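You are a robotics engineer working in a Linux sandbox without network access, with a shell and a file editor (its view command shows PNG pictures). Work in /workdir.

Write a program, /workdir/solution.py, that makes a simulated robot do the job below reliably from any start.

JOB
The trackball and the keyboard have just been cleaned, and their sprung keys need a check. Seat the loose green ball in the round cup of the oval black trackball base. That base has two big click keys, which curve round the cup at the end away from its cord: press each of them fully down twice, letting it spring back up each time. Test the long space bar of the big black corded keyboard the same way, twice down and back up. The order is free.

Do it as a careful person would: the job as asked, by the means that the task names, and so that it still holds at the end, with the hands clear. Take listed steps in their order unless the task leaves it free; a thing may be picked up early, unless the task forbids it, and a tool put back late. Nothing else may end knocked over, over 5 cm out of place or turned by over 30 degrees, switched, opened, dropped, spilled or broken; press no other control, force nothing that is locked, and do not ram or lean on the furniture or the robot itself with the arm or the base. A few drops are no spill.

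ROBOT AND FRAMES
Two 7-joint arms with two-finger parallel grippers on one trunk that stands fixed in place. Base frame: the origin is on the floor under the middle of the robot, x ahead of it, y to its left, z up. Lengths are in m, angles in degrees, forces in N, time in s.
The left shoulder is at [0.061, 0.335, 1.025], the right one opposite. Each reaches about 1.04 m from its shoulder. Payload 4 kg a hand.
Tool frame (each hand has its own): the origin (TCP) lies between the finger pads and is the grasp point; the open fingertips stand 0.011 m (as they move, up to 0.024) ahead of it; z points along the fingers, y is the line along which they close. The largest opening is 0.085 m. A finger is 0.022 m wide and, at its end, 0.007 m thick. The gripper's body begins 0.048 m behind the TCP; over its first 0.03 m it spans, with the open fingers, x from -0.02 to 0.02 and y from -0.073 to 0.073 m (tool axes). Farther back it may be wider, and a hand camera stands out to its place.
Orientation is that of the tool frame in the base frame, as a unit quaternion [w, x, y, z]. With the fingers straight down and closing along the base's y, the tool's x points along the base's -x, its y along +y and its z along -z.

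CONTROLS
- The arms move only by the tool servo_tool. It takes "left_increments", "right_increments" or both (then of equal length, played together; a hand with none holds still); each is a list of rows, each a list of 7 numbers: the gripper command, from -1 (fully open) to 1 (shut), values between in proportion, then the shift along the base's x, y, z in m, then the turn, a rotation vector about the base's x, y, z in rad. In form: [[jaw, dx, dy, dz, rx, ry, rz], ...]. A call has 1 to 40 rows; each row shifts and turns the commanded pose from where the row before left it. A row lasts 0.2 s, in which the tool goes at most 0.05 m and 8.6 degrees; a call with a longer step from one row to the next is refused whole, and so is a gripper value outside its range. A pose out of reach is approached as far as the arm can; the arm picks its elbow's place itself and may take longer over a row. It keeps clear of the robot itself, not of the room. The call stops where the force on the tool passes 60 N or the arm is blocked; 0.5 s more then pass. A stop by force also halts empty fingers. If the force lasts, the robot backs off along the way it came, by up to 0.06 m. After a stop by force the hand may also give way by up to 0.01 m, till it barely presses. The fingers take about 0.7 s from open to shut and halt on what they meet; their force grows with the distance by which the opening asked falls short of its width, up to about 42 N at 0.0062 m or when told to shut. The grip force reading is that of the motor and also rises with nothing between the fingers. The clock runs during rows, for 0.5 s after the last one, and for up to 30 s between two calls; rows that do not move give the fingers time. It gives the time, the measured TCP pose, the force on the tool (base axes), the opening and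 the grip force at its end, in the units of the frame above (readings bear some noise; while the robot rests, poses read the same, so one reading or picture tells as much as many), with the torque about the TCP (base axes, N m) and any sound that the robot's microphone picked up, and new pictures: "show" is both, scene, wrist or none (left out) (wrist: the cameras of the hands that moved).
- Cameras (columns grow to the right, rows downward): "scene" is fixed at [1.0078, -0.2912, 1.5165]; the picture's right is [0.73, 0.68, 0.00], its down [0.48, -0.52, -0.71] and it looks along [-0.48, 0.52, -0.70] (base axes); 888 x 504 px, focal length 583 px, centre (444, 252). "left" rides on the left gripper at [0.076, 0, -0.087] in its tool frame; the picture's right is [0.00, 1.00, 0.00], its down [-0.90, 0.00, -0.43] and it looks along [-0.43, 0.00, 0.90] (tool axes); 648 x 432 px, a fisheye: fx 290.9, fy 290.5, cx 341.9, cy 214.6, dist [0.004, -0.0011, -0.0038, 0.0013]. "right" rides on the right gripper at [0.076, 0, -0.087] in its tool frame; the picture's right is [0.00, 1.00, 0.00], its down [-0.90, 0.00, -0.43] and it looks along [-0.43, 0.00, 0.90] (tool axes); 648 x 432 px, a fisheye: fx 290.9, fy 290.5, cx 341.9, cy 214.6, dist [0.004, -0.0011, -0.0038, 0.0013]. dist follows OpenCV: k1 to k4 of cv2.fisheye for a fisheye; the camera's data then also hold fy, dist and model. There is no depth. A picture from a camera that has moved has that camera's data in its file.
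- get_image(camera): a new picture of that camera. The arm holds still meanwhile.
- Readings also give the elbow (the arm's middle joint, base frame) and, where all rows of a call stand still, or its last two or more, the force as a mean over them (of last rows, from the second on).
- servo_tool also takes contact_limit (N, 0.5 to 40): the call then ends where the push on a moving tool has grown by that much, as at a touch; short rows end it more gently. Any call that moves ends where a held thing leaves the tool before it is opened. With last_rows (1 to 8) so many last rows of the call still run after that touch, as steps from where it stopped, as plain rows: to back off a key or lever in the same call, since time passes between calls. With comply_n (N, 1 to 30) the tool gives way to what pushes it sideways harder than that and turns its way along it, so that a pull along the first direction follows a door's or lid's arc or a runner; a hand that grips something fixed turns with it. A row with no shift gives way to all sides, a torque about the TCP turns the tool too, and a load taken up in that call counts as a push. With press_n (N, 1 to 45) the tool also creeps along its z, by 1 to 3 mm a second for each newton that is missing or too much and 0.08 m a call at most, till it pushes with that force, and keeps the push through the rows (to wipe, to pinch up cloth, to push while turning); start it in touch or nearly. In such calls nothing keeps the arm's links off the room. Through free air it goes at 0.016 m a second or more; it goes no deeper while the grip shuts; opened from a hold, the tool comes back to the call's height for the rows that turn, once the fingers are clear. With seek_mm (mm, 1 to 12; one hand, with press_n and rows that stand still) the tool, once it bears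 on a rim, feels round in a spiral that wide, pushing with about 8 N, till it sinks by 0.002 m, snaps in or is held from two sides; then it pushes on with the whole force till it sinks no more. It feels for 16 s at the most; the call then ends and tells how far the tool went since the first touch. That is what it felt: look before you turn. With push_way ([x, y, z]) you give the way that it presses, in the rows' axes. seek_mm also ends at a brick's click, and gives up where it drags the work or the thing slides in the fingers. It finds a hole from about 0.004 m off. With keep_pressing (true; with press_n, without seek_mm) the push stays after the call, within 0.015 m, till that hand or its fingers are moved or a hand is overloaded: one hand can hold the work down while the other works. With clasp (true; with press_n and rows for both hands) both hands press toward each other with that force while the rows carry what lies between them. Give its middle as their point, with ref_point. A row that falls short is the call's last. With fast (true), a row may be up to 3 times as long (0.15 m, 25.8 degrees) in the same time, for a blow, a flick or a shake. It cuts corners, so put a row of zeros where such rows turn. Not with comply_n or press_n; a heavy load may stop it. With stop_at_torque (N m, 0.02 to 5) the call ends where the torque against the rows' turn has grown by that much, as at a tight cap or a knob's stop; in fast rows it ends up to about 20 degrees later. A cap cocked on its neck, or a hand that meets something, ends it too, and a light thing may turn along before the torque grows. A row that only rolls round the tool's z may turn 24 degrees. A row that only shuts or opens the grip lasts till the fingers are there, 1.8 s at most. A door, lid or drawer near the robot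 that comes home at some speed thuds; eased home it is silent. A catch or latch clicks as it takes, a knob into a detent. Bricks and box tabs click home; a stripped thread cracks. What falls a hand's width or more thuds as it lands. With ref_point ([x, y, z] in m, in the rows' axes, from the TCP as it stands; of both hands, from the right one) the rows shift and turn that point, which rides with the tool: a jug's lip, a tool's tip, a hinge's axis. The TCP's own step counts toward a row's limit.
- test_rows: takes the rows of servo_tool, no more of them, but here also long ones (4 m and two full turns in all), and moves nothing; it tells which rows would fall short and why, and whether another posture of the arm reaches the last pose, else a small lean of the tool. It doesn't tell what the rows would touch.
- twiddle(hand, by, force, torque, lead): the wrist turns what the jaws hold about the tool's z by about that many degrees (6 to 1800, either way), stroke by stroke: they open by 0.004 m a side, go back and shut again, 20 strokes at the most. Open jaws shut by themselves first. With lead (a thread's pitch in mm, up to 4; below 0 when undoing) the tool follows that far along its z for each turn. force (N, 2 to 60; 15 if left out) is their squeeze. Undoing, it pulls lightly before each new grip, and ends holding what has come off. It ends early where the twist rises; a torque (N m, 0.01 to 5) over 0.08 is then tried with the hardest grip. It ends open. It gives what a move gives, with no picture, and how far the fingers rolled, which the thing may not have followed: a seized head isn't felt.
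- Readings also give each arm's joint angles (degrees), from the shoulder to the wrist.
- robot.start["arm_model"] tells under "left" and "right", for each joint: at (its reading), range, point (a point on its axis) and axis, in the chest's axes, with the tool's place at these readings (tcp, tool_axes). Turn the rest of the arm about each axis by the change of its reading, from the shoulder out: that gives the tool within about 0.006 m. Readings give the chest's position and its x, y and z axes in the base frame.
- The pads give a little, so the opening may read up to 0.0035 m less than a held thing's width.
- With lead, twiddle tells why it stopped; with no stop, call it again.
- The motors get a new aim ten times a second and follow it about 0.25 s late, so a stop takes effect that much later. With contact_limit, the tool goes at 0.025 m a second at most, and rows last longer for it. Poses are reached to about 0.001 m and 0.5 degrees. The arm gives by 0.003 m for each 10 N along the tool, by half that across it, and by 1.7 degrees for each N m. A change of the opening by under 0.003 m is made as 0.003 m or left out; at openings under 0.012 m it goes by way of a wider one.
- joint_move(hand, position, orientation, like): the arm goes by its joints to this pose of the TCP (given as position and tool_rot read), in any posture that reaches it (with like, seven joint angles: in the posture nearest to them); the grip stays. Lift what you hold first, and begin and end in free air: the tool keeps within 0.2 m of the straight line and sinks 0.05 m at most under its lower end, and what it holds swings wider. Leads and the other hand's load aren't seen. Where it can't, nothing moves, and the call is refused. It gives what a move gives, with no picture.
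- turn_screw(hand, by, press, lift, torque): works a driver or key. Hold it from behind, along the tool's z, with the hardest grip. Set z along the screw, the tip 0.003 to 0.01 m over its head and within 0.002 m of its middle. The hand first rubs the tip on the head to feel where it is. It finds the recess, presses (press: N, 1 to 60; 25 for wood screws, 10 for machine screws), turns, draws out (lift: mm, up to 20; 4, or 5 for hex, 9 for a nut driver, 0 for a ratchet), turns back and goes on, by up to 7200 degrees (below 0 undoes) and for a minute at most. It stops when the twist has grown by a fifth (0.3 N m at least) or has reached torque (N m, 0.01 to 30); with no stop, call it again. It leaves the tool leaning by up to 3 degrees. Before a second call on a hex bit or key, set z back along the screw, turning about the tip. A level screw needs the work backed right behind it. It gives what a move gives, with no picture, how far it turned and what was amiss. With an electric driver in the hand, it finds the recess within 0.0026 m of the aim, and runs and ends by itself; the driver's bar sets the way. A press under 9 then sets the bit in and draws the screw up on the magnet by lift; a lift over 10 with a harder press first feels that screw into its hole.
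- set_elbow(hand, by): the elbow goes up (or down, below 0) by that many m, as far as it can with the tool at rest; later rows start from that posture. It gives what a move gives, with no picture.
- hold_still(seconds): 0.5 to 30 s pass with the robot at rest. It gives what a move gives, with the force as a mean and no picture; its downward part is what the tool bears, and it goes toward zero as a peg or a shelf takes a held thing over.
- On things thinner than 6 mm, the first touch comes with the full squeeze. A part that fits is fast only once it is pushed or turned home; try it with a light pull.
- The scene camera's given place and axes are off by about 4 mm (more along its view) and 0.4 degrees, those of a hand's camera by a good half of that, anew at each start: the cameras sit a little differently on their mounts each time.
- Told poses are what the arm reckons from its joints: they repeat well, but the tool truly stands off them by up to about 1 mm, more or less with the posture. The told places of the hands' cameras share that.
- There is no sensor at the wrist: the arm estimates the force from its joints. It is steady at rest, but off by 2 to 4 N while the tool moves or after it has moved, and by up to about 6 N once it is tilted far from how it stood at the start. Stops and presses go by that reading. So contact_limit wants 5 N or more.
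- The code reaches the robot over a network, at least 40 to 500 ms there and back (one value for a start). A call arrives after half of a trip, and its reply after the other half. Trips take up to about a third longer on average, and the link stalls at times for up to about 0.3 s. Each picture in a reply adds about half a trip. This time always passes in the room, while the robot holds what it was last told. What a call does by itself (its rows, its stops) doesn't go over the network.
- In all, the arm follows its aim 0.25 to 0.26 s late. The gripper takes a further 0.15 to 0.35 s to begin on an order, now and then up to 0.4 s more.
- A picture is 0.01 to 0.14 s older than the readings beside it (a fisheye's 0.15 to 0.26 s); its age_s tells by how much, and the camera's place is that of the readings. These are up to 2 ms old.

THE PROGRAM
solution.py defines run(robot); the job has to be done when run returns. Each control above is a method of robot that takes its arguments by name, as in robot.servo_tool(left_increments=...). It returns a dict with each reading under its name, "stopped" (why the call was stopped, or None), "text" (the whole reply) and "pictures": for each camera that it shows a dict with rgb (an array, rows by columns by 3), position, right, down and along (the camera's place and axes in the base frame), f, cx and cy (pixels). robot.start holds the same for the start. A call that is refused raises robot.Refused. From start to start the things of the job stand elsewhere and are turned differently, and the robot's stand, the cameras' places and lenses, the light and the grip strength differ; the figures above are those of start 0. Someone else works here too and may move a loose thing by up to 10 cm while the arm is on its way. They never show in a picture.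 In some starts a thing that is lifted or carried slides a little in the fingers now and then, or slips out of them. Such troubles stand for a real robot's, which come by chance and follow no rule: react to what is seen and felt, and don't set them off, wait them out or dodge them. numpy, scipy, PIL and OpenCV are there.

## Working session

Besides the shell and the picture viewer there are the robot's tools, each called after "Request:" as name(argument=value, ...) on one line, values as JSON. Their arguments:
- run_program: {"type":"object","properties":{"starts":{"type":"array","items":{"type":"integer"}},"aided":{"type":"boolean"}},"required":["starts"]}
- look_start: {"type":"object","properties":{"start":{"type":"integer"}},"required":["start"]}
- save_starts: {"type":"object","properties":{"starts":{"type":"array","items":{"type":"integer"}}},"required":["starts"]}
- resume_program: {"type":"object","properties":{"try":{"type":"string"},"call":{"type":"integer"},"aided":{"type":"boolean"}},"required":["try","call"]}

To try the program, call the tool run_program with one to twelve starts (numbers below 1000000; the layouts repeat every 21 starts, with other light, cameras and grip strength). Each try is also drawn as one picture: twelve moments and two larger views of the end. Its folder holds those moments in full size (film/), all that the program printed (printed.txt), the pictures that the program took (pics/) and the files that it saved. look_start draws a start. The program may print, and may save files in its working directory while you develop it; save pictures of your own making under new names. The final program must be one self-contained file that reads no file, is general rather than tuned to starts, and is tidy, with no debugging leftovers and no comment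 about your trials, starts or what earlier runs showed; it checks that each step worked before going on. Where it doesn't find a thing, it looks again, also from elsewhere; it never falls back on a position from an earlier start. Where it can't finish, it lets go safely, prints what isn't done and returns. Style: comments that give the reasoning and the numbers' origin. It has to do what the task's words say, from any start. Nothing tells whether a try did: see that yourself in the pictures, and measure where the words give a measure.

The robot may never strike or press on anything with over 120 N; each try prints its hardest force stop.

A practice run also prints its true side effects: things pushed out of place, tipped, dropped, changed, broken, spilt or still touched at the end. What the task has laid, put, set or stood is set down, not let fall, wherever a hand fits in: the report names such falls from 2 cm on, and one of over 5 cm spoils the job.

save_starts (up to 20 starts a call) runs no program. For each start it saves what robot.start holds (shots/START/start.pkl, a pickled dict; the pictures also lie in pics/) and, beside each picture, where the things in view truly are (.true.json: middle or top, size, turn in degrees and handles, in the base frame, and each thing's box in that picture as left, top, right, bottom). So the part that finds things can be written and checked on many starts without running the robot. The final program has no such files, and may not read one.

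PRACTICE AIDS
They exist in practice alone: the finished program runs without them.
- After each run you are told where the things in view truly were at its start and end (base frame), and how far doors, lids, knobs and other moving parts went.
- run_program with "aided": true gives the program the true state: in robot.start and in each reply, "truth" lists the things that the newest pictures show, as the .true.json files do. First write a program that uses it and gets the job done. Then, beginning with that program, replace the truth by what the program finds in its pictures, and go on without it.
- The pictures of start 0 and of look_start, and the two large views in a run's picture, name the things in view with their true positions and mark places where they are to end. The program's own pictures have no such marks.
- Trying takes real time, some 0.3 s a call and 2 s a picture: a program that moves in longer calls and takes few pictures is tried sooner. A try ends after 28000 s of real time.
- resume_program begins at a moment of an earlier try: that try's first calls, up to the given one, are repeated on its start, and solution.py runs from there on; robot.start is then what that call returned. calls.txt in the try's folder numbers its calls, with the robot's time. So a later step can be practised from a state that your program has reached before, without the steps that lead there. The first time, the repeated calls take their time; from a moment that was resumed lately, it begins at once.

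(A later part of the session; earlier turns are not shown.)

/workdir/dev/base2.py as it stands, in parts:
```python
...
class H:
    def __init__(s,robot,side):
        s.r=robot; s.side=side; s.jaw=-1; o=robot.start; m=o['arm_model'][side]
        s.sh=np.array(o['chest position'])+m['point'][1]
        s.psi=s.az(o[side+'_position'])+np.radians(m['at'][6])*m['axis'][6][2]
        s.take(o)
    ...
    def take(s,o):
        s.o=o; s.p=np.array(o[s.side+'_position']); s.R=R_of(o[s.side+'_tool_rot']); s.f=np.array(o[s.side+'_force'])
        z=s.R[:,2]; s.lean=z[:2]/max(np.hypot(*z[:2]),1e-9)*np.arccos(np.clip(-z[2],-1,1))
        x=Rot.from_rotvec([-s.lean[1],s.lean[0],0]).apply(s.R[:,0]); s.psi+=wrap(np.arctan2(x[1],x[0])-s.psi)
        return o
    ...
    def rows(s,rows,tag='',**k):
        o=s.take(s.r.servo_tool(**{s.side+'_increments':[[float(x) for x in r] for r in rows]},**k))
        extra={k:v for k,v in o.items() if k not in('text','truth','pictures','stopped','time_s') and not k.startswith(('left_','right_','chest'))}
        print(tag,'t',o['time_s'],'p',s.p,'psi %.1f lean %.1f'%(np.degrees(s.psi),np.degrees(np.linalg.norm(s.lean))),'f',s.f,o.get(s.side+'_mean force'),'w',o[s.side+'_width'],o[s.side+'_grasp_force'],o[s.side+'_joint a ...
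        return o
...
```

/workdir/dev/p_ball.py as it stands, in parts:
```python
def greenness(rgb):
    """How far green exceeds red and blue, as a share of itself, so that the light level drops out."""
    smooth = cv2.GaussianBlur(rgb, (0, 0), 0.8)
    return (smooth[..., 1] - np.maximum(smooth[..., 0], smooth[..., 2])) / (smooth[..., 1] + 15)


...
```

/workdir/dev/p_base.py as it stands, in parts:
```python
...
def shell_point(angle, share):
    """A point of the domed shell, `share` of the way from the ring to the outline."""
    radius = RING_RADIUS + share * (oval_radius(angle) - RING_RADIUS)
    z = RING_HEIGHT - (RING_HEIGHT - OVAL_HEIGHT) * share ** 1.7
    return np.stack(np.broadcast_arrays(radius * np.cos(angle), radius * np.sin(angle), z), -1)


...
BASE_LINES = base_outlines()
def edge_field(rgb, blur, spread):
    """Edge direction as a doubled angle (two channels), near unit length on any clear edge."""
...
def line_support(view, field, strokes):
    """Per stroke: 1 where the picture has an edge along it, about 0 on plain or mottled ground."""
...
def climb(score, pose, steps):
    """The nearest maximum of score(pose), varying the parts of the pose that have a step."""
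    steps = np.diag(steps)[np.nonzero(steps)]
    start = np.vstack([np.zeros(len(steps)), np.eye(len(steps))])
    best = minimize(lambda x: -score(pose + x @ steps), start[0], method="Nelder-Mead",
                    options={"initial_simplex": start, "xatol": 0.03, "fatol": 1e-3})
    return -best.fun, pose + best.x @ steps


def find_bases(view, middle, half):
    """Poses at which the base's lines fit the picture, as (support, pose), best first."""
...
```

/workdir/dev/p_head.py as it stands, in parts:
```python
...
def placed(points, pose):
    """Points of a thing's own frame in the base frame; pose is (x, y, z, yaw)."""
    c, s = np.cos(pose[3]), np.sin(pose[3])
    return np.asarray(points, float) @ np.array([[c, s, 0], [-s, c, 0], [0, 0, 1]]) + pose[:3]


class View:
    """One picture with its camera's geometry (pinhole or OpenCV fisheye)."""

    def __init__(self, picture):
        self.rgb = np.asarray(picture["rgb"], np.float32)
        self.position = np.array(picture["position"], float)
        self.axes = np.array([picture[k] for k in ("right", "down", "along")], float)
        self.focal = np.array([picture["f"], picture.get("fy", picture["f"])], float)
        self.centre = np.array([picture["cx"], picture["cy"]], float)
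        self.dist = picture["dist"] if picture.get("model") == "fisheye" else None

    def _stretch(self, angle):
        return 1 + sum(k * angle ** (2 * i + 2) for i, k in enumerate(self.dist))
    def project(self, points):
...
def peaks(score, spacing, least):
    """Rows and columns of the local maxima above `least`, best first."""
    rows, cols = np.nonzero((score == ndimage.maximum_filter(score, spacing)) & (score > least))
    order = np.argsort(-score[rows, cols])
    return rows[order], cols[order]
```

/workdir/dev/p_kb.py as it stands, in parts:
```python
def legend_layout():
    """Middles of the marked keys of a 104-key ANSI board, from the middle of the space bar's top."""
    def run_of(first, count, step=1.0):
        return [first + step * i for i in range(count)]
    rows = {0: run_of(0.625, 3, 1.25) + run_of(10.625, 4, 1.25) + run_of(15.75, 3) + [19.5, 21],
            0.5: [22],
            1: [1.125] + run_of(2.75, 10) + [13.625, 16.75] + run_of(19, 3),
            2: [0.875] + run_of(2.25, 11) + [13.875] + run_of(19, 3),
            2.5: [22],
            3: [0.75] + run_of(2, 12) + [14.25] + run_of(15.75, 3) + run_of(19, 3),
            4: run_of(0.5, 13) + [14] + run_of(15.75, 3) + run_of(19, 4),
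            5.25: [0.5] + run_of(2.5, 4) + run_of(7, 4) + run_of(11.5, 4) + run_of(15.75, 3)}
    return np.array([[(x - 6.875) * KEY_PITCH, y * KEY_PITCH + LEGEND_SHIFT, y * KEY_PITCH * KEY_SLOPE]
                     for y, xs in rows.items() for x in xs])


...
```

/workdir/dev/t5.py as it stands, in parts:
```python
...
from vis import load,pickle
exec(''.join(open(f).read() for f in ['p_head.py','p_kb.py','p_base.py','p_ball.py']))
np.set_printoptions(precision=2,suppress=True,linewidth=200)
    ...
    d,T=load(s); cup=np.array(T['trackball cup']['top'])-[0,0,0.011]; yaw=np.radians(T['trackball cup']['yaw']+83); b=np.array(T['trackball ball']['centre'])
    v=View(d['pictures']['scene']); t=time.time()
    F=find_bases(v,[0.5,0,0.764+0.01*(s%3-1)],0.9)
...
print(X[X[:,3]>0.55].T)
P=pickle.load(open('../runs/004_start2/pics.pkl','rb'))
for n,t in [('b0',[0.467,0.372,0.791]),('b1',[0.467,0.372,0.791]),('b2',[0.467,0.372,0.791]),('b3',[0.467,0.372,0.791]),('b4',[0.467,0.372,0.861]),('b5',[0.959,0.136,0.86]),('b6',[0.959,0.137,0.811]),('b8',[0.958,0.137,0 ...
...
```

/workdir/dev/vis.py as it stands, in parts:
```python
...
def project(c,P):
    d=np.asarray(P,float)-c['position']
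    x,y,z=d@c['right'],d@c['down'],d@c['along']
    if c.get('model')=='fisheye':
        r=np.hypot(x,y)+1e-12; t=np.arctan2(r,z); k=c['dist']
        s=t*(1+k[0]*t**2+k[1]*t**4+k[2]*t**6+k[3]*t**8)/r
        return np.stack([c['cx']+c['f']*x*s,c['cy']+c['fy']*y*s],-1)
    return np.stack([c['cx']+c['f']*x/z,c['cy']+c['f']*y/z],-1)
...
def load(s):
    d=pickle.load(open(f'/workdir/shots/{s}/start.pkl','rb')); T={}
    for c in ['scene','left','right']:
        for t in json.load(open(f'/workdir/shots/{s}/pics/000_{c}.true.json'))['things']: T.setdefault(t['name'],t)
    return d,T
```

```bash
cd /workdir/dev; cat > t7.py <<'E'
import time,sys
from vis import load,pickle
exec(''.join(open(f).read() for f in ['p_head.py','p_kb.py','p_base.py','p_ball.py']))
np.set_printoptions(precision=2,suppress=True,linewidth=200)
A=[];B=[]
ang,sh=np.meshgrid(np.linspace(0,2*np.pi,24,endpoint=False),[0.2,0.45,0.7]); SH=shell_point(ang,sh).reshape(-1,3)
for s in range(40):
    d,T=load(s); v=View(d['pictures']['scene']); f=edge_field(v.rgb,0.8,1.0)
    F=find_bases(v,[0.5,0,0.764+0.01*(s%3-1)],0.9)
    for m,q in F:
        uv=v.project(placed(SH,q)); g=ndimage.map_coordinates(cv2.GaussianBlur(v.rgb.max(2),(0,0),0.8),uv.T[::-1],order=1)
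        row=[s,m]+[line_support(v,f,placed(l,q)).mean() for l in BASE_LINES.values()]+[*np.percentile(g,[10,50,95]),np.linalg.norm(v.project(q[:3]+[0.03,0,0])-v.project(q[:3])),q[2]]
        if q is F[0][1]: A.append(row)
        elif np.linalg.norm(q[:2]-F[0][1][:2])>0.03: B.append(row)
A=np.array(A);B=np.array(B)
print(np.percentile(A,[0,10,50,90,100],axis=0)); print(B[np.argsort(-B[:,1])[:10]])
E
python3 t7.py
```

```text
[[ 0.    0.35  0.42  0.39  0.27  0.07 20.1  26.67 35.87 13.14  0.77]
 [ 3.9   0.38  0.48  0.44  0.28  0.22 24.83 33.56 44.75 16.94  0.78]
 [19.5   0.42  0.58  0.48  0.32  0.4  30.09 40.58 56.72 19.87  0.79]
 [35.1   0.45  0.63  0.52  0.36  0.58 37.83 51.15 74.1  27.25  0.8 ]
 [39.    0.49  0.65  0.58  0.4   0.67 42.05 57.3  79.49 29.32  0.83]]
[[ 38.     0.37   0.4    0.33   0.31   0.52  49.01  76.69 196.56   8.52   0.77]
 [ 33.     0.33   0.3    0.35   0.39   0.2    6.79  25.49  75.16   7.23   0.2 ]
 [  4.     0.32   0.54   0.43   0.15   0.33  35.21  69.41 146.15   8.05   0.76]
 [ 33.     0.32   0.32   0.35   0.29   0.32  17.24  50.29 186.7   11.59   0.75]
 [ 36.     0.3    0.32   0.25   0.32   0.31  49.63  73.81 158.8    7.7    0.76]
 [ 18.     0.3    0.4    0.36   0.3    0.05  48.01  98.76 182.6    8.24   0.74]
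 [ 24.     0.29   0.43   0.24   0.21   0.39  33.43  48.75 150.29   7.     0.73]
 [ 22.     0.29   0.45   0.33   0.17   0.34  48.75  82.22 250.07   9.45   0.74]
 [ 26.     0.29   0.33   0.34   0.2    0.4   36.57  61.76 129.51   6.86   0.72]
 [  3.     0.28   0.39   0.31   0.09   0.61  34.33  82.91 211.65   7.88   0.62]]
```

```bash
cd /workdir; cat > solution.py <<'E'
"""Seat the trackball's ball and press its two click keys and the keyboard's space bar twice each.

Order: space bar, click keys, ball. The keyboard comes first because its lettering calibrates the hand
camera and touching the bar gives the desk's height; the ball comes last so that nothing disturbs it.
Lengths are in m and angles in rad. A pose is (x, y, z, yaw) in the base frame.
"""
import cv2
import numpy as np
from scipy import ndimage
from scipy.optimize import least_squares, minimize
from scipy.spatial import cKDTree
from scipy.spatial.transform import Rotation

UP = np.array([0.0, 0.0, 1.0])

# The robot, from its data sheet.
CAMERA_MOUNT = np.array([0.076, 0.0, -0.087])  # hand camera in the tool frame
SHUT_TIP = 0.024                               # the shut fingertips stand this far ahead of the TCP
FINGER_HALF_WIDTH, FINGER_THICKNESS = 0.011, 0.007
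OPEN, SHUT, FULL_OPENING = -1.0, 1.0, 0.085
MAX_ROWS = 40                                  # of one call
TOUCH = 7.0                                    # N; clear of the force reading's 2 to 4 N error in motion

# The things, by their measured dimensions. Heights count from the surface they stand on.
BALL_RADIUS = 0.0275
# Keyboard frame: origin in the middle of the space bar's top, x along the bar, y toward the back rows.
KEY_PITCH = 0.019
KEY_SLOPE = 0.056                              # the key tops rise by 3.2 degrees toward the back
LEGEND_SHIFT = 0.0014                          # the lettering sits this far behind a key's middle
SPACE_HEIGHT, SPACE_TRAVEL = 0.029, 0.004
KEYBOARD_LOW, KEYBOARD_HIGH = np.array([-0.135, -0.018]), np.array([0.303, 0.116])  # corners of the case
# Trackball frame: origin on the desk under the cup, x toward the cord.
CUP_RADIUS, RIM_HEIGHT, CUP_FLOOR = 0.029, 0.036, 0.011
RING_RADIUS, RING_HEIGHT = 0.0357, 0.031       # the seam between the cup's ring and the domed shell
OVAL_AXES, OVAL_SHIFT, OVAL_HEIGHT = (0.092, 0.064), 0.011, 0.014  # the shell's outer edge
CLICK_TRAVEL = 0.0012

USUAL_DESK = 0.75        # only the level on which the first search begins; the true one is measured
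TRAVEL_HEIGHT = 0.11     # of the TCP over the desk between steps: the fingertips pass well over all three things


class Failed(Exception):
    """A step that could not be done or confirmed."""


# ---------------------------------------------------------------------------------------------- geometry

def wrap(angle):
    return (angle + np.pi) % (2 * np.pi) - np.pi


def heading(angle):
    return np.array([np.cos(angle), np.sin(angle), 0.0])


def placed(points, pose):
    """Points of a thing's own frame, in the base frame."""
    return np.asarray(points, float) @ Rotation.from_euler("z", pose[3]).as_matrix().T + pose[:3]


def seen_from(pose, points):
    """Points of the base frame, in a thing's own frame."""
    return (np.asarray(points, float) - pose[:3]) @ Rotation.from_euler("z", pose[3]).as_matrix()


def peaks(score, spacing, least):
    """Rows and columns of the local maxima above `least`, best first."""
    rows, cols = np.nonzero((score == ndimage.maximum_filter(score, spacing)) & (score > least))
    order = np.argsort(-score[rows, cols])
    return rows[order], cols[order]


class View:
    """One picture with its camera's geometry (pinhole or OpenCV fisheye).

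    `error` is the camera's mounting error in its own axes: a shift, then a rotation vector.
    """

    def __init__(self, picture, error=np.zeros(6)):
        self.picture = picture
        self.rgb = np.asarray(picture["rgb"], np.float32)
        self.focal = np.array([picture["f"], picture.get("fy", picture["f"])], float)
        self.centre = np.array([picture["cx"], picture["cy"]], float)
        self.dist = picture["dist"] if picture.get("model") == "fisheye" else None
        self.correct(error)

    def correct(self, error):
        told = np.array([self.picture[k] for k in ("right", "down", "along")], float)
        self.position = np.array(self.picture["position"], float) + error[:3] @ told
        self.axes = Rotation.from_rotvec(error[3:]).as_matrix().T @ told

    def _stretch(self, angle):
        return 1 + sum(k * angle ** (2 * i + 2) for i, k in enumerate(self.dist))

    def project(self, points):
        local = (np.asarray(points, float) - self.position) @ self.axes.T
        side, depth = local[..., :2], local[..., 2:]
        if self.dist is None:
            return self.centre + self.focal * side / np.maximum(depth, 1e-3)
        radius = np.linalg.norm(side, axis=-1, keepdims=True) + 1e-12
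        angle = np.arctan2(radius, depth)
        return self.centre + self.focal * side / radius * angle * self._stretch(angle)

    def rays(self, pixels):
        side = (np.asarray(pixels, float) - self.centre) / self.focal
        radius = np.linalg.norm(side, axis=-1, keepdims=True) + 1e-12
        if self.dist is None:
            angle = np.arctan(radius)
        else:
            angle = radius / self._stretch(radius / self._stretch(radius))
        return np.concatenate([side / radius * np.sin(angle), np.cos(angle)], -1) @ self.axes

    def at_height(self, points, z):
        """Where the sight lines through these points pass the height z."""
        way = np.asarray(points, float) - self.position
        return self.position + way * (z - self.position[2]) / way[..., 2:]

    def aim(self, z):
        """Where the middle of the picture lies at the height z."""
        return self.at_height(self.position + self.axes[2], z)

    def from_above(self, middle, half, cell):
        """The picture as a map of the level square round `middle`: colours, places, and what is in view."""
        x, y = np.meshgrid(*[np.arange(-half, half, cell)] * 2)
        places = np.asarray(middle, float) + np.stack([x, y, np.zeros_like(x)], -1)
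        pixels = self.project(places).astype(np.float32)
        flat = cv2.remap(self.rgb, pixels[..., 0], pixels[..., 1], cv2.INTER_LINEAR,
                         borderMode=cv2.BORDER_REPLICATE)
        return flat, places, np.all((pixels > 3) & (pixels < np.array(self.rgb.shape[1::-1]) - 4), axis=-1)


# ------------------------------------------------------------------------------------ finding the keyboard

def legend_layout():
    """The lettering of a full-size ANSI keyboard (every key but the blank space bar) in its own frame."""
    def keys(first, count, step=1.0):
        return [first + step * i for i in range(count)]
    # Row -> middles of its keys, in key widths from the left edge; the space bar's is at 6.875.
    rows = {0: keys(0.625, 3, 1.25) + keys(10.625, 4, 1.25) + keys(15.75, 3) + [19.5, 21],
            0.5: [22],
            1: [1.125] + keys(2.75, 10) + [13.625, 16.75] + keys(19, 3),
            2: [0.875] + keys(2.25, 11) + [13.875] + keys(19, 3),
            2.5: [22],
            3: [0.75] + keys(2, 12) + [14.25] + keys(15.75, 3) + keys(19, 3),
            4: keys(0.5, 13) + [14] + keys(15.75, 3) + keys(19, 4),
            5.25: [0.5] + keys(2.5, 4) + keys(7, 4) + keys(11.5, 4) + keys(15.75, 3)}
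    return np.array([[(x - 6.875) * KEY_PITCH, y * KEY_PITCH + LEGEND_SHIFT, y * KEY_PITCH * KEY_SLOPE]
                     for y, xs in rows.items() for x in xs])


LEGENDS = legend_layout()
# Of the 103 legends. A laptop's keys, which lack the number pad and lie otherwise, match about half.
ENOUGH_LEGENDS = 76


def legend_spots(view, middle, half, cell):
    """White marks of a letter's size (about 6 mm) on a dark ground, as points on the level of `middle`."""
    flat, places, seen = view.from_above(middle, half, cell)
    white = flat.min(axis=2)
    mark, around = (cv2.GaussianBlur(white, (0, 0), size / cell) for size in (0.0028, 0.007))
    ground = ndimage.minimum_filter(mark, int(KEY_PITCH / cell))
    rows, cols = peaks((mark - around) * (seen & (mark > 1.6 * ground)), int(0.012 / cell) | 1, 4)
    return places[rows[:1500], cols[:1500]]


def fit_legends(view, spots, pose):
    """Pull the layout onto the spots. Gives the pose, the legends that found a spot, and their spots."""
    tree, level = cKDTree(spots[:, :2]), spots[0, 2]
    for tolerance in (0.007, 0.005, 0.004, 0.004):  # under half a key, so no legend takes its neighbour's
        gaps, nearest = tree.query(view.at_height(placed(LEGENDS, pose), level)[:, :2])
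        legends, matches = LEGENDS[gaps < tolerance], spots[nearest[gaps < tolerance]]
        if len(legends) < 10:
            break
        pose = least_squares(lambda p: 1000 * (view.at_height(placed(legends, p), level) - matches).ravel(),
                             pose, loss="soft_l1", x_scale=0.01).x
    return pose, legends, matches


def find_keyboard(view, middle, half):
    """The pose at which most legends match, searched round `middle`, and how many do."""
    best, most = None, 0
    spots = legend_spots(view, middle, half, 0.002)
    if len(spots) < 30:
        return best, most
    # Along the rows the spots repeat at 1, 2 and 3 pitches. The repeat's direction gives the yaw, and
    # its length, against the true pitch, how far the keys lie above or below the level of the map.
    pairs = cKDTree(spots).query_pairs(3.9 * KEY_PITCH, output_type="ndarray")
    gaps = (spots[pairs[:, 0]] - spots[pairs[:, 1]])[:, :2]
    tree = cKDTree(np.vstack([gaps, -gaps]))
    pitch, yaw = np.meshgrid(KEY_PITCH * np.exp(np.arange(-0.25, 0.25, 0.01)), np.radians(np.arange(0, 180, 0.5)))
    step = pitch[..., None] * np.stack([np.cos(yaw), np.sin(yaw)], -1)
    votes = sum(tree.query_ball_point(k * step, 0.002, return_length=True) for k in (1, 2, 3))
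    votes = ndimage.gaussian_filter(votes.astype(float), 1.5, mode=("wrap", "nearest"))
    for repeat in list(zip(*peaks(votes, 9, 15)))[:6]:
        z = view.position[2] + (middle[2] - view.position[2]) * KEY_PITCH / pitch[repeat]
        for turn in (yaw[repeat], yaw[repeat] - np.pi):
            # Each pairing of a spot with a legend votes for a place of the space bar, in 3 mm cells.
            origins = view.at_height(spots, z)[:, None] - placed(LEGENDS, np.array([0, 0, 0, turn]))
            origins = origins.reshape(-1, 3)[:, :2]
            corner = origins.min(axis=0)
            cells = ((origins - corner) / 0.003).astype(int)
            counts = np.zeros(cells.max(axis=0) + 1, np.float32)
            np.add.at(counts, tuple(cells.T), 1)
            for cell in list(zip(*peaks(cv2.GaussianBlur(counts, (0, 0), 1), 5, 1)))[:3]:
                guess = np.array([*(corner + 0.003 * (np.array(cell) + 0.5)), z - LEGENDS[:, 2].mean(), turn])
                pose, legends, _ = fit_legends(view, spots, guess)
                if len(legends) > most:
                    best, most = pose, len(legends)
    # A fit that is off by whole keys along the rows still matches two thirds, so try those shifts too.
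    for shift in (-2, -1, 1, 2) if most else ():
        guess = np.array([*placed([shift * KEY_PITCH, 0, 0], best), best[3]])
        pose, legends, _ = fit_legends(view, spots, guess)
        if len(legends) > most:
            best, most = pose, len(legends)
    return best, most


def calibrate(views, pose):
    """The keyboard's pose and the hand camera's mounting error, from views with the hand turned differently.

    The error turns with the hand and the keyboard does not, which tells the two apart.
    """
    sightings = []
    for view in views:
        spots = legend_spots(view, placed(LEGENDS.mean(axis=0), pose), 0.26, 0.0006)
        _, legends, matches = fit_legends(view, spots, pose)
        if len(legends) < 30:
            raise Failed("the keyboard's lettering is not where it was")
        sightings.append((view, legends, view.project(matches)))
    expected = np.array([0.0025] * 3 + [0.005] * 3)  # the size of the error that the data sheet gives

    def misfit(x):
        pixels = []
        for view, legends, seen in sightings:
            view.correct(x[4:])
            pixels.append((view.project(placed(legends, x[:4])) - seen).ravel())
        return np.concatenate(pixels + [3 * x[4:] / expected])
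    x = least_squares(misfit, np.concatenate([pose, np.zeros(6)]), loss="soft_l1", x_scale=0.01).x
    return x[:4], x[4:]


# ---------------------------------------------------------------------------------------- finding the ball

def greenness(rgb):
    """How far green exceeds red and blue, as a share of itself, so that the light level drops out."""
    smooth = cv2.GaussianBlur(rgb, (0, 0), 0.8)
    return (smooth[..., 1] - np.maximum(smooth[..., 0], smooth[..., 2])) / (smooth[..., 1] + 15)


def green_outlines(view):
    """The outlines of the green patches, each cut halfway between its own colour and its ground's."""
    green = greenness(view.rgb)
    seeds, _ = ndimage.label(green > 0.115)  # the ball's green is about 0.2; grey under a colour cast, below 0.1
    for label, box in enumerate(ndimage.find_objects(seeds), 1):
        box = tuple(slice(max(s.start - 8, 0), s.stop + 8) for s in box)
        seed, near = seeds[box] == label, green[box]
        if seed.sum() < 40 or np.percentile(near[seed], 75) < 0.14:
            continue
        patches, _ = ndimage.label(near > (np.median(near[seed]) + np.median(near[~seed])) / 2)
        patch = (patches == 1 + np.argmax(np.bincount(patches[seed], minlength=2)[1:])).astype(np.uint8)
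        for outline in cv2.findContours(patch, cv2.RETR_EXTERNAL, cv2.CHAIN_APPROX_NONE)[0]:
            yield outline[:, 0] + [box[1].start, box[0].start]


def find_balls(view):
    """Round green patches as (the ball's middle, judged by its size; share of the circle seen), roundest first."""
    found, pixel = [], 1 / view.focal[0]
    for outline in green_outlines(view):
        # The sight lines round a ball form a cone. Fingers and highlights bite into the outline, so of
        # many cones through three lines take the one that has most lines on it and few outside it.
        rays = view.rays(outline)
        picks = rays[np.random.default_rng(0).integers(len(rays), size=(300, 3))]
        axes = np.cross(picks[:, 1] - picks[:, 0], picks[:, 2] - picks[:, 0])
        axes *= np.sign(axes @ rays[0])[:, None] / (np.linalg.norm(axes, axis=1, keepdims=True) + 1e-12)
        halves = np.arccos(np.clip((axes * picks[:, 0]).sum(axis=1), -1, 1))[:, None]
        beyond = (np.arccos(np.clip(axes @ rays.T, -1, 1)) - halves) / (0.8 * pixel + 0.015 * halves)
        on = np.abs(beyond) < 1
        rim = rays[on[np.argmax((on.sum(axis=1) - (beyond > 2).sum(axis=1)) * (halves[:, 0] < 0.5))]]
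        if len(rim) < 12:
            continue
        axis = np.linalg.lstsq(rim, np.ones(len(rim)), rcond=None)[0]
        half = np.arccos(min(1.0, 1 / np.linalg.norm(axis)))
        roundness = len(rim) / (4 * np.sqrt(2) * max(half / pixel, 1))  # a whole circle has 4 sqrt(2) r pixels
        if half > 5 * pixel and roundness > 0.3:
            found.append((view.position + axis / np.linalg.norm(axis) * BALL_RADIUS / np.sin(half), roundness))
    return sorted(found, key=lambda f: -f[1])


def ball_on_desk(view, desk):
    """The ball's middle, if the view shows a green ball whose size fits one lying on or just over the desk."""
    for middle, roundness in find_balls(view):
        # The size gives the distance to about 15 % from afar; something may lie under the ball.
        lying = view.at_height(middle, desk + BALL_RADIUS)
        distance = np.linalg.norm(lying - view.position)
        if roundness > 0.6 and np.linalg.norm(middle - lying) < max(0.05, 0.15 * distance):
            raised = distance < 0.3 and middle[2] > lying[2] + 0.008
            return middle if raised else lying
    return None


# ------------------------------------------------------------------------------- finding the trackball base

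def oval_radius(angle):
    """The distance from the cup's axis to the shell's edge in that direction."""
    c, s = np.cos(angle) / OVAL_AXES[0], np.sin(angle) / OVAL_AXES[1]
    k, q = OVAL_SHIFT / OVAL_AXES[0], c * c + s * s
    return (k * c + np.sqrt(k * k * c * c + q * (1 - k * k))) / q


def shell_point(angle, share):
    """A point of the domed shell, `share` of the way from the ring to the edge."""
    radius = RING_RADIUS + share * (oval_radius(angle) - RING_RADIUS)
    z = RING_HEIGHT - (RING_HEIGHT - OVAL_HEIGHT) * share ** 1.7  # the power follows the dome's profile
    return np.stack(np.broadcast_arrays(radius * np.cos(angle), radius * np.sin(angle), z), -1)


def strokes(line):
    return np.stack([line[:-1], line[1:]], 1)


AROUND = np.linspace(0, 2 * np.pi, 61)
RIM = strokes(np.array([CUP_RADIUS * heading(a) + RIM_HEIGHT * UP for a in AROUND]))
RING, OVAL = strokes(shell_point(AROUND, 0.0)), strokes(shell_point(AROUND, 1.0))
# Three seams bound the two click keys: one to each side of the cup, one at the end away from the cord.
SEAMS = np.concatenate([strokes(shell_point(a, np.linspace(0.08, 0.95, 21))) for a in np.radians([90, 180, 270])])
BASE_LINES = np.concatenate([RIM, RING, OVAL, OVAL, SEAMS])  # the oval twice: other things are round too
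SHELL = shell_point(*np.meshgrid(AROUND[::2], [0.2, 0.45, 0.7])).reshape(-1, 3)


def edge_field(rgb):
    """Edge directions as doubled angles (two channels), whatever the edges' contrast: the base is black on dark."""
    smooth = cv2.GaussianBlur(np.log(rgb + 20), (0, 0), 0.8)
    gx, gy = (cv2.Sobel(smooth, cv2.CV_32F, *order) for order in ((1, 0), (0, 1)))
    parts = np.stack([gx * gx - gy * gy, 2 * gx * gy, gx * gx + gy * gy], -1).sum(axis=2)
    parts = cv2.GaussianBlur(parts, (0, 0), 1.0)
    field = parts[..., :2] / (parts[..., 2:] + np.percentile(parts[..., 2], 60) + 1e-9)  # grain stays weak
    return field - cv2.GaussianBlur(field, (0, 0), 8)  # so that a striped patch doesn't count as a line


def sample(image, pixels):
    return ndimage.map_coordinates(image, [pixels[..., 1], pixels[..., 0]], order=1)


def line_support(view, field, lines):
    """Toward 1 where the picture has edges along these strokes, about 0 on plain or mottled ground."""
    ends = view.project(lines)
    middle, way = ends.mean(axis=1), ends[:, 1] - ends[:, 0]
    twice = 2 * np.arctan2(way[:, 1], way[:, 0])
    return -np.mean(sample(field[..., 0], middle) * np.cos(twice) + sample(field[..., 1], middle) * np.sin(twice))


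def find_base(view, middle, half):
    """The pose at which the base fits best, searched on the desk round `middle`, and how well it does."""
    # First dark circles of the cup's size, then the whole outline at every yaw round each of them.
    cell = 0.002
    flat, places, seen = view.from_above(middle + RIM_HEIGHT * UP, half, cell)
    flat_field = edge_field(flat) * seen[..., None]
    y, x = np.mgrid[-22:23, -22:23] * cell
    band, twice = np.exp(-0.5 * ((np.hypot(x, y) - CUP_RADIUS) / cell) ** 2), 2 * np.arctan2(y, x)
    circles = sum(cv2.filter2D(flat_field[..., k], -1, band * wave(twice) / band.sum())
                  for k, wave in enumerate((np.cos, np.sin)))
    black = ((flat.max(axis=2) < 130) & (greenness(flat) < 0.1)).astype(np.float32)
    rows, cols = peaks(circles * (cv2.blur(black, (int(2 * RING_RADIUS / cell),) * 2) > 0.85), 9, 0.05)

    field, tone = edge_field(view.rgb), np.log(cv2.GaussianBlur(view.rgb.max(axis=2), (0, 0), 0.8) + 20)

    def fit(x):
        pose = np.array([x[0], x[1], middle[2], x[2]])
        shell = sample(tone, view.project(placed(SHELL, pose)))
        patchy = np.mean(np.abs(shell - np.median(shell)) > 0.45)  # more than the shading of a plain dome
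        return line_support(view, field, placed(BASE_LINES, pose)) - patchy

    guesses = [max((np.array([*place[:2], yaw]) for yaw in np.radians(np.arange(0, 360, 8))), key=fit)
               for place in places[rows[:25], cols[:25]]]
    best, most = None, 0.0
    for guess in sorted(guesses, key=fit)[-4:]:
        simplex = guess + np.vstack([np.zeros(3), np.diag([cell, cell, 0.06])])
        top = minimize(lambda x: -fit(x), guess, method="Nelder-Mead",
                       options={"initial_simplex": simplex, "xatol": 2e-4, "fatol": 1e-3})
        if -top.fun > most:
            best, most = np.array([top.x[0], top.x[1], middle[2], top.x[2]]), -top.fun
    return best, most


# ------------------------------------------------------------------------------------------------ the hands

def tool_axes(roll, lean):
    """The tool's orientation. Upright, its camera side faces the compass angle `roll`; then the fingers
    swing toward the level vector `lean` by that vector's length."""
    upright = Rotation.from_euler("z", roll).as_matrix() @ np.diag([1.0, -1.0, -1.0])
    return Rotation.from_rotvec(np.cross(lean, UP)).as_matrix() @ upright


class Hand:
    def __init__(self, robot, side):
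        self.robot, self.side = robot, side
        self.jaw, self.camera_error = OPEN, np.zeros(6)
        model = robot.start["arm_model"][side]
        shoulder, elbow, wrist = (np.array(model["point"][joint]) for joint in (1, 3, 5))
        self.shoulder = robot.start["chest position"] + shoulder @ np.array(robot.start["chest axes"])
        self.length = np.linalg.norm(model["tcp"] - wrist)
        # 95 % of the stretched arm leaves the elbow bent by over 30 degrees, where the arm still steers well.
        self.reach = 0.95 * (np.linalg.norm(elbow - shoulder) + np.linalg.norm(wrist - elbow))
        # The roll is kept unwrapped. Joint 7 is at zero with the camera facing away from the shoulder, so
        # rolls within 150 degrees of that, and all turns between them, stay inside its 175 degrees.
        self.roll = (self.bearing(robot.start[side + "_position"])
                     + np.radians(model["at"][6]) * np.sign(model["axis"][6][2]))
        self.read(robot.start)

    def read(self, reply):
        w, x, y, z = reply[self.side + "_tool_rot"]
        self.axes = Rotation.from_quat([x, y, z, w]).as_matrix()
        self.position = np.array(reply[self.side + "_position"], float)
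        self.width = reply[self.side + "_width"]
        outward = self.axes[:, 2] * [1, 1, 0]
        self.lean = outward / max(np.linalg.norm(outward), 1e-9) * np.arccos(np.clip(-self.axes[2, 2], -1, 1))
        camera_side = Rotation.from_rotvec(np.cross(UP, self.lean)).apply(self.axes[:, 0])
        self.roll += wrap(np.arctan2(camera_side[1], camera_side[0]) - self.roll)

    def bearing(self, point):
        return np.arctan2(point[1] - self.shoulder[1], point[0] - self.shoulder[0])

    def roll_near(self, point, wanted):
        """The roll nearest to the compass angle `wanted` that joint 7 allows at that point."""
        return self.bearing(point) + np.clip(wrap(wanted - self.bearing(point)), *np.radians([-150, 150]))

    def pose_for(self, point, offset, roll, least=0):
        """The TCP's place and the lean that bring the tool's point `offset` to `point`.

        The tool leans outward by `least` degrees, or by as much more as the wrist needs to stay in reach.
        """
        for angle in np.radians(np.arange(least, 56)):  # farther over, the gripper's body would meet the desk
            lean = angle * heading(self.bearing(point))
            axes = tool_axes(roll, lean)
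            place = point - axes @ offset
            if np.linalg.norm(place - self.length * axes[:, 2] - self.shoulder) < self.reach:
                return place, lean
        raise Failed(f"{np.round(point, 2)} is out of the {self.side} hand's reach")

    def play(self, steps, **options):
        """Run rows of (shift, turn) with the present grip."""
        rows = [[float(v) for v in (self.jaw, *step)] for step in steps]
        reply = self.robot.servo_tool(**{self.side + "_increments": rows}, **options)
        self.read(reply)
        print("DBG", reply["time_s"], self.side[0], self.position.round(4), np.degrees([self.roll, np.linalg.norm(self.lean)]).round(), self.width, reply[self.side + "_force"], reply[self.side + "_joint angles"], (reply["stopped"] or "")[:90], reply.get("heard", ""))
        return reply

    def glide(self, place, roll=None, lean=None, speed=0.2, **options):
        """Go straight to a pose, at 40 degrees a second at most. Gives the reason if the robot stopped."""
        turn = 0.0 if roll is None else roll - self.roll
        swing = np.zeros(3) if lean is None else lean - self.lean
        shift = place - self.position
        count = 1 + int(max(np.linalg.norm(shift) / (0.2 * speed), np.degrees(abs(turn) + np.linalg.norm(swing)) / 8))
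        path = [tool_axes(self.roll + turn * s, self.lean + swing * s) for s in np.linspace(0, 1, count + 1)]
        steps = [[*shift / count, *Rotation.from_matrix(b @ a.T).as_rotvec()] for a, b in zip(path, path[1:])]
        for first in range(0, count, MAX_ROWS):
            stopped = self.play(steps[first:first + MAX_ROWS], **options)["stopped"]
            if stopped:
                return stopped
        return None

    def go(self, place, roll=None, lean=None, speed=0.2, within=0.004):
        """Go to a pose through free air and make sure of having arrived."""
        for _ in range(3):
            stopped = self.glide(place, roll, lean, speed)
            if stopped:
                raise Failed(f"the {self.side} hand was {stopped}")
            if np.linalg.norm(self.position - place) < within:
                return
        if np.linalg.norm(self.position - place) > within + 0.001:  # poses are reached to about 1 mm
            raise Failed(f"the {self.side} hand fell short of {np.round(place, 3)}")

    def rise_to(self, z):
        if self.position[2] < z - 0.01:
            self.go(np.array([*self.position[:2], z]), within=0.02)

    def grip(self, jaw):
        if jaw != self.jaw:
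            self.jaw = jaw
            self.play([np.zeros(6)] * 2)

    def view(self):
        picture = self.robot.get_image(camera=self.side)["pictures"][self.side]
        DBG.append((picture, self.camera_error))
        return View(picture, self.camera_error)

    def look_at(self, point, distance, roll=None, least=0):
        """A picture of the point from that distance, on a sight line that passes clear of the fingers."""
        roll = self.bearing(point) if roll is None else self.roll_near(point, roll)
        # The camera looks 25 degrees toward the fingers and sees their tips at 35; 17 is in the open.
        sight = np.array([-np.sin(np.radians(17)), 0, np.cos(np.radians(17))])
        place, lean = self.pose_for(point, CAMERA_MOUNT + distance * sight, roll, least)
        self.go(place, roll, lean, within=0.02)
        return self.view()

    def park(self):
        """Draw back to beside the own shoulder, high up: out of the other hand's way and the camera's view."""
        place = self.shoulder + [0.25, 0.15 * np.sign(self.shoulder[1]), 0.1]
        twist = np.clip(self.roll - self.bearing(self.position), *np.radians([-120, 120]))
        self.go(place, self.bearing(place) + twist, np.zeros(3), within=0.03)

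    def sweep(self):
        """Pictures of the surroundings, taken at shoulder height from the half of the reach next to the robot."""
        self.rise_to(self.shoulder[2] + 0.05)
        for angle in np.radians([0, -45, 35]) * np.sign(self.shoulder[1]):
            for radius, lean in ((0.42, 15), (0.5, 45)):
                place = self.shoulder + radius * heading(angle) + 0.05 * UP
                self.go(place, angle, np.radians(lean) * heading(angle), within=0.03)
                yield self.view()


# -------------------------------------------------------------------------------------------------- the job

class Job:
    def __init__(self, robot):
        self.robot = robot
        self.hands = [Hand(robot, side) for side in ("left", "right")]
        self.hand = None
        self.desk = self.keyboard = self.base = self.ball = None

    def scene(self):
        picture = self.robot.get_image(camera="scene")["pictures"]["scene"]
        DBG.append((picture, np.zeros(6)))
        return View(picture)

    def travel(self):
        self.hand.rise_to(self.desk + TRAVEL_HEIGHT)

    # ---- finding things

    def overviews(self):
        """Sets of pictures from ever more places: as the robot stands, with the arms aside, from each hand."""
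        yield [View(picture) for picture in self.robot.start["pictures"].values()]
        for hand in self.hands:
            hand.park()
        yield [self.scene()]
        for hand in self.hands:
            yield list(hand.sweep())
            hand.park()

    def survey(self):
        """Find the three things roughly, then take the hand that reaches them best and park the other."""
        views = []
        for more in self.overviews():
            views += more
            if self.keyboard is None:
                fits = [(view, *find_keyboard(view, view.aim(USUAL_DESK + SPACE_HEIGHT), 0.9)) for view in more]
                fits = [(np.linalg.norm(pose[:3] - view.position), pose) for view, pose, count in fits
                        if count >= ENOUGH_LEGENDS]
                if fits:
                    self.keyboard = min(fits, key=lambda f: f[0])[1]  # the nearest view measures best
                    self.desk = self.keyboard[2] - SPACE_HEIGHT
            if self.desk is not None:
                self.spot_trackball(views)
            if self.base is not None and self.ball is not None:
                break
        if self.desk is None:  # no keyboard in sight: the ball's size tells the desk's height as well
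            balls = [(np.linalg.norm(middle - view.position), middle[2] - BALL_RADIUS)
                     for view in views for middle, roundness in find_balls(view) if roundness > 0.75]
            if not balls:
                raise Failed("neither the keyboard nor the ball was found")
            self.desk = min(balls)[1]
            self.spot_trackball(views)
        things = [thing[:3] for thing in (self.keyboard, self.base, self.ball) if thing is not None]
        self.hand, spare = sorted(self.hands, key=lambda h: np.linalg.norm(things - h.shoulder, axis=1).max())
        spare.park()
        print("DBG survey", self.keyboard, self.base, self.ball)

    def spot_trackball(self, views):
        pose, fit = max((find_base(view, view.aim(self.desk), 0.9) for view in views), key=lambda f: f[1])
        print("DBG base fit", fit)
        self.base = pose if fit > BASE_FIT else None
        balls = [(np.linalg.norm(ball - view.position), ball) for view in views
                 for ball in [ball_on_desk(view, self.desk)] if ball is not None]
        self.ball = min(balls, key=lambda b: b[0])[1] if balls else None

    def wide_views(self):
        """New pictures from ever more places, for a thing that is not where it was expected."""
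        self.hand.rise_to(self.desk + 0.22)
        yield self.hand.view()
        yield self.scene()
        yield from self.hand.sweep()
        self.hand.park()
        yield self.scene()

    def measure_keyboard(self):
        hand = self.hand
        if self.keyboard is None:
            raise Failed("the keyboard was not found")
        for view in self.looks_at(lambda: placed([0.06, 0.045, 0], self.keyboard), self.keyboard[3] + np.pi / 2):
            self.keyboard_seen = view
            pose, count = find_keyboard(view, self.keyboard[:3], 0.5)
            print("DBG kb", pose, count)
            if count >= ENOUGH_LEGENDS:
                break
        else:
            raise Failed("the keyboard was not found again from close by")
        # Two more views, half a turn apart; the hand ends with the one that twists its wrist less.
        letters = placed([0, 0.03, 0], pose)
        rolls = sorted((pose[3], pose[3] + np.pi), key=lambda r: -abs(wrap(r - hand.bearing(letters))))
        views = [view] + [hand.look_at(letters, 0.21, roll) for roll in rolls]
        self.keyboard, hand.camera_error = calibrate(views, pose)
        self.desk = self.keyboard[2] - SPACE_HEIGHT
        print("DBG cal", self.keyboard.round(4), hand.camera_error.round(4))
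        return hand.roll_near(letters, rolls[1])

    def looks_at(self, point, roll):
        for distance, turn in ((0.27, 0), (0.33, 0.4), (0.22, -0.4)):
            yield self.hand.look_at(point(), distance, roll + turn)

    def measure_base(self):
        if self.base is None:
            raise Failed("the trackball base was not found")
        self.travel()
        self.hand.grip(OPEN)
        for distance, turn in ((0.22, 0), (0.3, 0.5), (0.19, -0.5)):
            middle = np.array([*self.base[:2], self.desk])
            view = self.hand.look_at(middle + RING_HEIGHT * UP, distance, self.hand.bearing(middle) + turn, least=15)
            pose, fit = find_base(view, middle, 0.2)
            seams = line_support(view, edge_field(view.rgb), placed(SEAMS, pose)) if pose is not None else 0
            print("DBG base", pose, fit, seams)
            if fit > BASE_FIT and seams > BASE_FIT:
                self.base = pose
                return
        raise Failed("the trackball base was not found again from close by")

    # ---- keys

    def press_twice(self, top, roll, lean, travel):
        """Press the key that the shut fingers touch with the TCP at `top`. Gives the TCP's height at the bottom."""
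        hand = self.hand
        hand.go(top + 0.04 * UP, roll, lean)
        bottoms = []
        for _ in range(5):
            hand.go(top + 0.012 * UP, roll, lean, speed=0.08, within=0.0015)
            down, up = [0, 0, -0.0015, 0, 0, 0], [0, 0, 0.006, 0, 0, 0]
            count = int((0.012 + travel + 0.009) / 0.0015)
            reply = hand.play([down] * count + [up] * 2, contact_limit=TOUCH, last_rows=2)
            bottom = hand.position[2] - 0.012
            print("DBG press", reply["stopped"], reply.get("heard"), round(1000 * (bottom - top[2] + travel), 1))
            if "click" in reply.get("heard", ""):
                bottoms.append(bottom)
            if len(bottoms) == 2:
                hand.rise_to(top[2] + 0.04)
                return np.mean(bottoms)
        raise Failed("the key did not click twice")

    def test_space_bar(self):
        hand = self.hand
        roll = self.measure_keyboard()
        hand.grip(SHUT)
        # The shut fingers are 14 mm thick across the bar. Set 3 mm toward the free front edge, they may be
        # 7 mm off either way before they graze the next row of keys or lose the bar.
        top, lean = hand.pose_for(placed([0, -0.003, 0], self.keyboard), [0, 0, SHUT_TIP], roll)
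        bottom = self.press_twice(top, roll, lean, SPACE_TRAVEL)
        self.desk += bottom + SPACE_TRAVEL - top[2]
        print("DBG desk", self.desk)

    def test_click_keys(self):
        hand = self.hand
        self.measure_base()
        hand.grip(SHUT)
        for angle in np.radians([147, 213]):
            spot = placed(shell_point(angle, 0.42), self.base)
            roll = hand.bearing(spot)
            top, lean = hand.pose_for(spot, [-FINGER_HALF_WIDTH, 0, SHUT_TIP], roll, least=15)
            self.press_twice(top, roll, lean, CLICK_TRAVEL)

    # ---- the ball

    def locate_ball(self):
        """A close picture's measure of where the ball lies now."""
        if self.ball is not None:
            self.travel()
            ball = ball_on_desk(self.hand.look_at(self.ball, 0.24), self.desk)
            if ball is not None:
                return ball
        for view in self.wide_views():
            rough = ball_on_desk(view, self.desk)
            ball = None if rough is None else ball_on_desk(self.hand.look_at(rough, 0.24), self.desk)
            if ball is not None:
                return ball
        raise Failed("the ball was not found")

    def grasp_roll(self, ball):
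        bearing = self.hand.bearing(ball)

        def merit(roll):
            across = heading(roll + np.pi / 2)
            fingers = np.array([ball + side * 0.052 * across for side in (-1, 1)])
            return min(self.room(fingers).min(), 0.04) - 0.005 * abs(roll - bearing)
        return max(bearing + np.radians(np.arange(-90, 91, 5)), key=merit)

    def room(self, points):
        """The level distance from each point to the keyboard or the trackball base."""
        local = seen_from(self.base, points)
        room = np.hypot(local[:, 0], local[:, 1]) - oval_radius(np.arctan2(local[:, 1], local[:, 0]))
        if self.keyboard is not None:
            local = seen_from(self.keyboard, points)[:, :2]
            room = np.minimum(room, np.linalg.norm(local - np.clip(local, KEYBOARD_LOW, KEYBOARD_HIGH), axis=1))
        return room

    def pick_ball(self):
        hand = self.hand
        hand.grip(OPEN)
        self.ball = self.locate_ball()
        for _ in range(12):
            roll = self.grasp_roll(self.ball)
            place, lean = hand.pose_for(self.ball, HELD, roll)
            hand.go(place + 0.055 * UP, roll, lean, within=0.002)
            before, self.ball = self.ball, ball_on_desk(hand.view(), self.desk)
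            print("DBG ball", before, self.ball)
            if self.ball is None:
                self.ball = self.locate_ball()
            elif np.linalg.norm(self.ball - before) < 0.003:
                break
        else:
            raise Failed("the ball does not come to rest")
        place, lean = hand.pose_for(self.ball, HELD, roll)
        if hand.glide(place, roll, lean, speed=0.025, contact_limit=TOUCH) and hand.position[2] > place[2] + 0.003:
            return False
        hand.grip(SHUT)
        return self.holding()

    def holding(self):
        return self.hand.jaw == SHUT and abs(self.hand.width - 2 * BALL_RADIUS) < 0.005

    def held_at(self):
        """Where the ball sits in the tool frame, by the hand camera."""
        hand = self.hand
        for middle, _ in find_balls(hand.view()):
            offset = (middle - hand.position) @ hand.axes
            print("DBG held", offset.round(4))
            if np.linalg.norm(offset - HELD) < 0.02:
                return offset * [1, 0, 1]
        return HELD

    def route(self, start, goal):
        """Corners of the shortest way from start to goal that leads round the keyboard."""
        if self.keyboard is None:
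            return []
        low, high = KEYBOARD_LOW - 0.045, KEYBOARD_HIGH + 0.045
        ring = placed([[low[0], low[1], 0], [high[0], low[1], 0], [high[0], high[1], 0], [low[0], high[1], 0]],
                      self.keyboard)
        ways = [[]] + [[ring[(first + turn * i) % 4] for i in range(count)]
                       for first in range(4) for turn in (1, -1) for count in (1, 2, 3)]

        def cost(way):
            points = seen_from(self.keyboard, [start, *way, goal])[:, :2]
            track = np.concatenate([np.linspace(a, b, 50) for a, b in zip(points, points[1:])])
            crosses = np.all((track > KEYBOARD_LOW - 0.02) & (track < KEYBOARD_HIGH + 0.02), axis=1).sum()
            return crosses + np.linalg.norm(np.diff(points, axis=0), axis=1).sum()
        return min(ways, key=cost)

    def carry_to(self, point, roll, speed=0.08):
        """Bring the held ball to a point; False if it is lost on the way."""
        place, lean = self.hand.pose_for(point, HELD, roll)
        stopped = self.hand.glide(place, roll, lean, speed)
        if stopped and self.holding() and "left the" not in stopped:
            print("DBG stop", stopped)
        return not stopped and self.holding()

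    def carry_ball(self):
        hand = self.hand
        seat = placed([0, 0, CUP_FLOOR + BALL_RADIUS], self.base)
        low = max(self.desk + BALL_RADIUS, self.ball[2]) + 0.02
        high = self.desk + RIM_HEIGHT + BALL_RADIUS + 0.012
        corners = [self.ball] + self.route(self.ball, seat)
        back = (corners[-1] - seat) * [1, 1, 0]
        edge = seat + back * min(1, 0.12 / np.linalg.norm(back))
        if not self.carry_to(np.array([*self.ball[:2], low]), hand.roll, 0.04):
            return False
        stops = [[*c[:2], low] for c in corners[1:] + [edge]] + [[*c[:2], high] for c in (edge, seat)]
        return all(self.carry_to(np.array(stop), hand.bearing(stop)) for stop in stops)

    def lower_ball(self):
        hand = self.hand
        seat = placed([0, 0, CUP_FLOOR + BALL_RADIUS], self.base)
        roll = hand.bearing(seat)
        place, lean = hand.pose_for(seat, self.held_at(), roll)
        hand.glide(place + 0.025 * UP, roll, lean, speed=0.04)
        if self.holding():
            hand.play([[0, 0, -0.001, 0, 0, 0]] * 27 + [[0, 0, 0.001, 0, 0, 0]], contact_limit=TOUCH - 1, last_rows=1)
            print("DBG drop", hand.position[2] - place[2])
        hand.grip(1 - 2 * (2 * BALL_RADIUS + 0.012) / FULL_OPENING)

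    def ball_seated(self):
        seat = placed([0, 0, CUP_FLOOR + BALL_RADIUS], self.base)
        self.travel()
        self.hand.grip(OPEN)
        view = self.hand.look_at(seat, 0.2, least=15)
        for middle, _ in find_balls(view):
            print("DBG seated", middle - seat, view.at_height(middle, seat[2]) - seat)
            if np.linalg.norm(view.at_height(middle, seat[2]) - seat) < 0.008 and abs(middle[2] - seat[2]) < 0.02:
                return True
        return False

    def seat_ball(self):
        for _ in range(6):
            if self.pick_ball() and self.carry_ball():
                self.lower_ball()
                if self.ball_seated():
                    return
            else:
                print("DBG lost")
                for _ in range(4):
                    self.scene()
                    self.hand.view()
            self.hand.grip(OPEN)
            self.ball = None
        raise Failed("the ball did not end in the cup")


BASE_FIT = 0.22
HELD = np.array([0, 0, 0.008])
DBG = []


def run(robot):
    job = Job(robot)
    job.survey()
    for name, step in (("space bar", job.test_space_bar), ("click keys", job.test_click_keys), ("ball", job.seat_ball)):
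        try:
            step()
            print("done:", name)
        except (Failed, robot.Refused) as trouble:
            print(f"NOT DONE: {name}: {trouble}")
    job.travel()
    import pickle
    pickle.dump(DBG, open("pics.pkl", "wb"))
E
cat > dev/t8.py <<'E'
import time,sys
sys.path.insert(0,'/workdir')
from vis import load,pickle
from solution import *
np.set_printoptions(precision=2,suppress=True,linewidth=200)
import solution
S=[];X=[]
for s in range(int(sys.argv[1]),int(sys.argv[2])):
    d,T=load(s); cup=np.array(T['trackball cup']['top'])-[0,0,0.011]; yaw=np.radians(T['trackball cup']['yaw']+83); b=np.array(T['trackball ball']['centre']); sp=np.array(T['space key']['handles'][0])
    desk=0.764+0.005*(s%3-1); t=time.time(); row=[s]
    for c in ['scene','left','right']:
        v=View(d['pictures'][c])
        p,f=find_base(v,v.aim(desk),0.9)
        good=p is not None and np.linalg.norm(p[:3]-cup)<0.035 and abs(wrap(p[3]-yaw))<0.2
        row.append(f if good else -f)
        q=ball_on_desk(v,desk)
        if q is not None and np.linalg.norm(q-b)>0.03: print('wrong ball',s,c,q)
        p,n=find_keyboard(v,v.aim(0.779),0.9)
        row.append(n if n and np.linalg.norm(p[:2]-sp[:2])<0.018 else -n)
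    S.append(row)
S=np.array(S); print(time.time()-t)
for k,n in enumerate(['base scene','kb scene','base left','kb left','base right','kb right'],1):
    x=S[:,k]; print(n,'good',(x>0).sum(),np.sort(x[x>0])[:5],'bad',np.sort(x[x<=0])[:4],S[np.argsort(x)[:2],0])
E
cd dev; python3 t8.py 0 40
```

```text
wrong ball 6 scene [-1.03 -0.84  0.79]
4.2476277351379395
base scene good 40 [0.31 0.32 0.34 0.34 0.34] bad [] [18. 12.]
kb scene good 39 [ 77.  81.  83.  89. 100.] bad [-49.] [35. 37.]
base left good 9 [0.21 0.24 0.24 0.25 0.26] bad [-0.31 -0.27 -0.26 -0.26] [30. 36.]
kb left good 40 [81. 82. 83. 84. 84.] bad [] [12. 19.]
base right good 18 [0.22 0.23 0.24 0.26 0.26] bad [-0.33 -0.3  -0.3  -0.27] [25. 13.]
kb right good 39 [67. 67. 67. 69. 73.] bad [-46.] [3. 2.]
```

```bash
cd /workdir; python3 - <<'E'
s=open('solution.py').read()
s=s.replace('''max((find_base(view, view.aim(self.desk), 0.9) for view in views), key=lambda f: f[1])''','''max((find_base(view, view.aim(self.desk), 0.9) for view in views if view.dist is None), key=lambda f: f[1])''')
open('solution.py','w').write(s)
E
```

```text
(no output)
```

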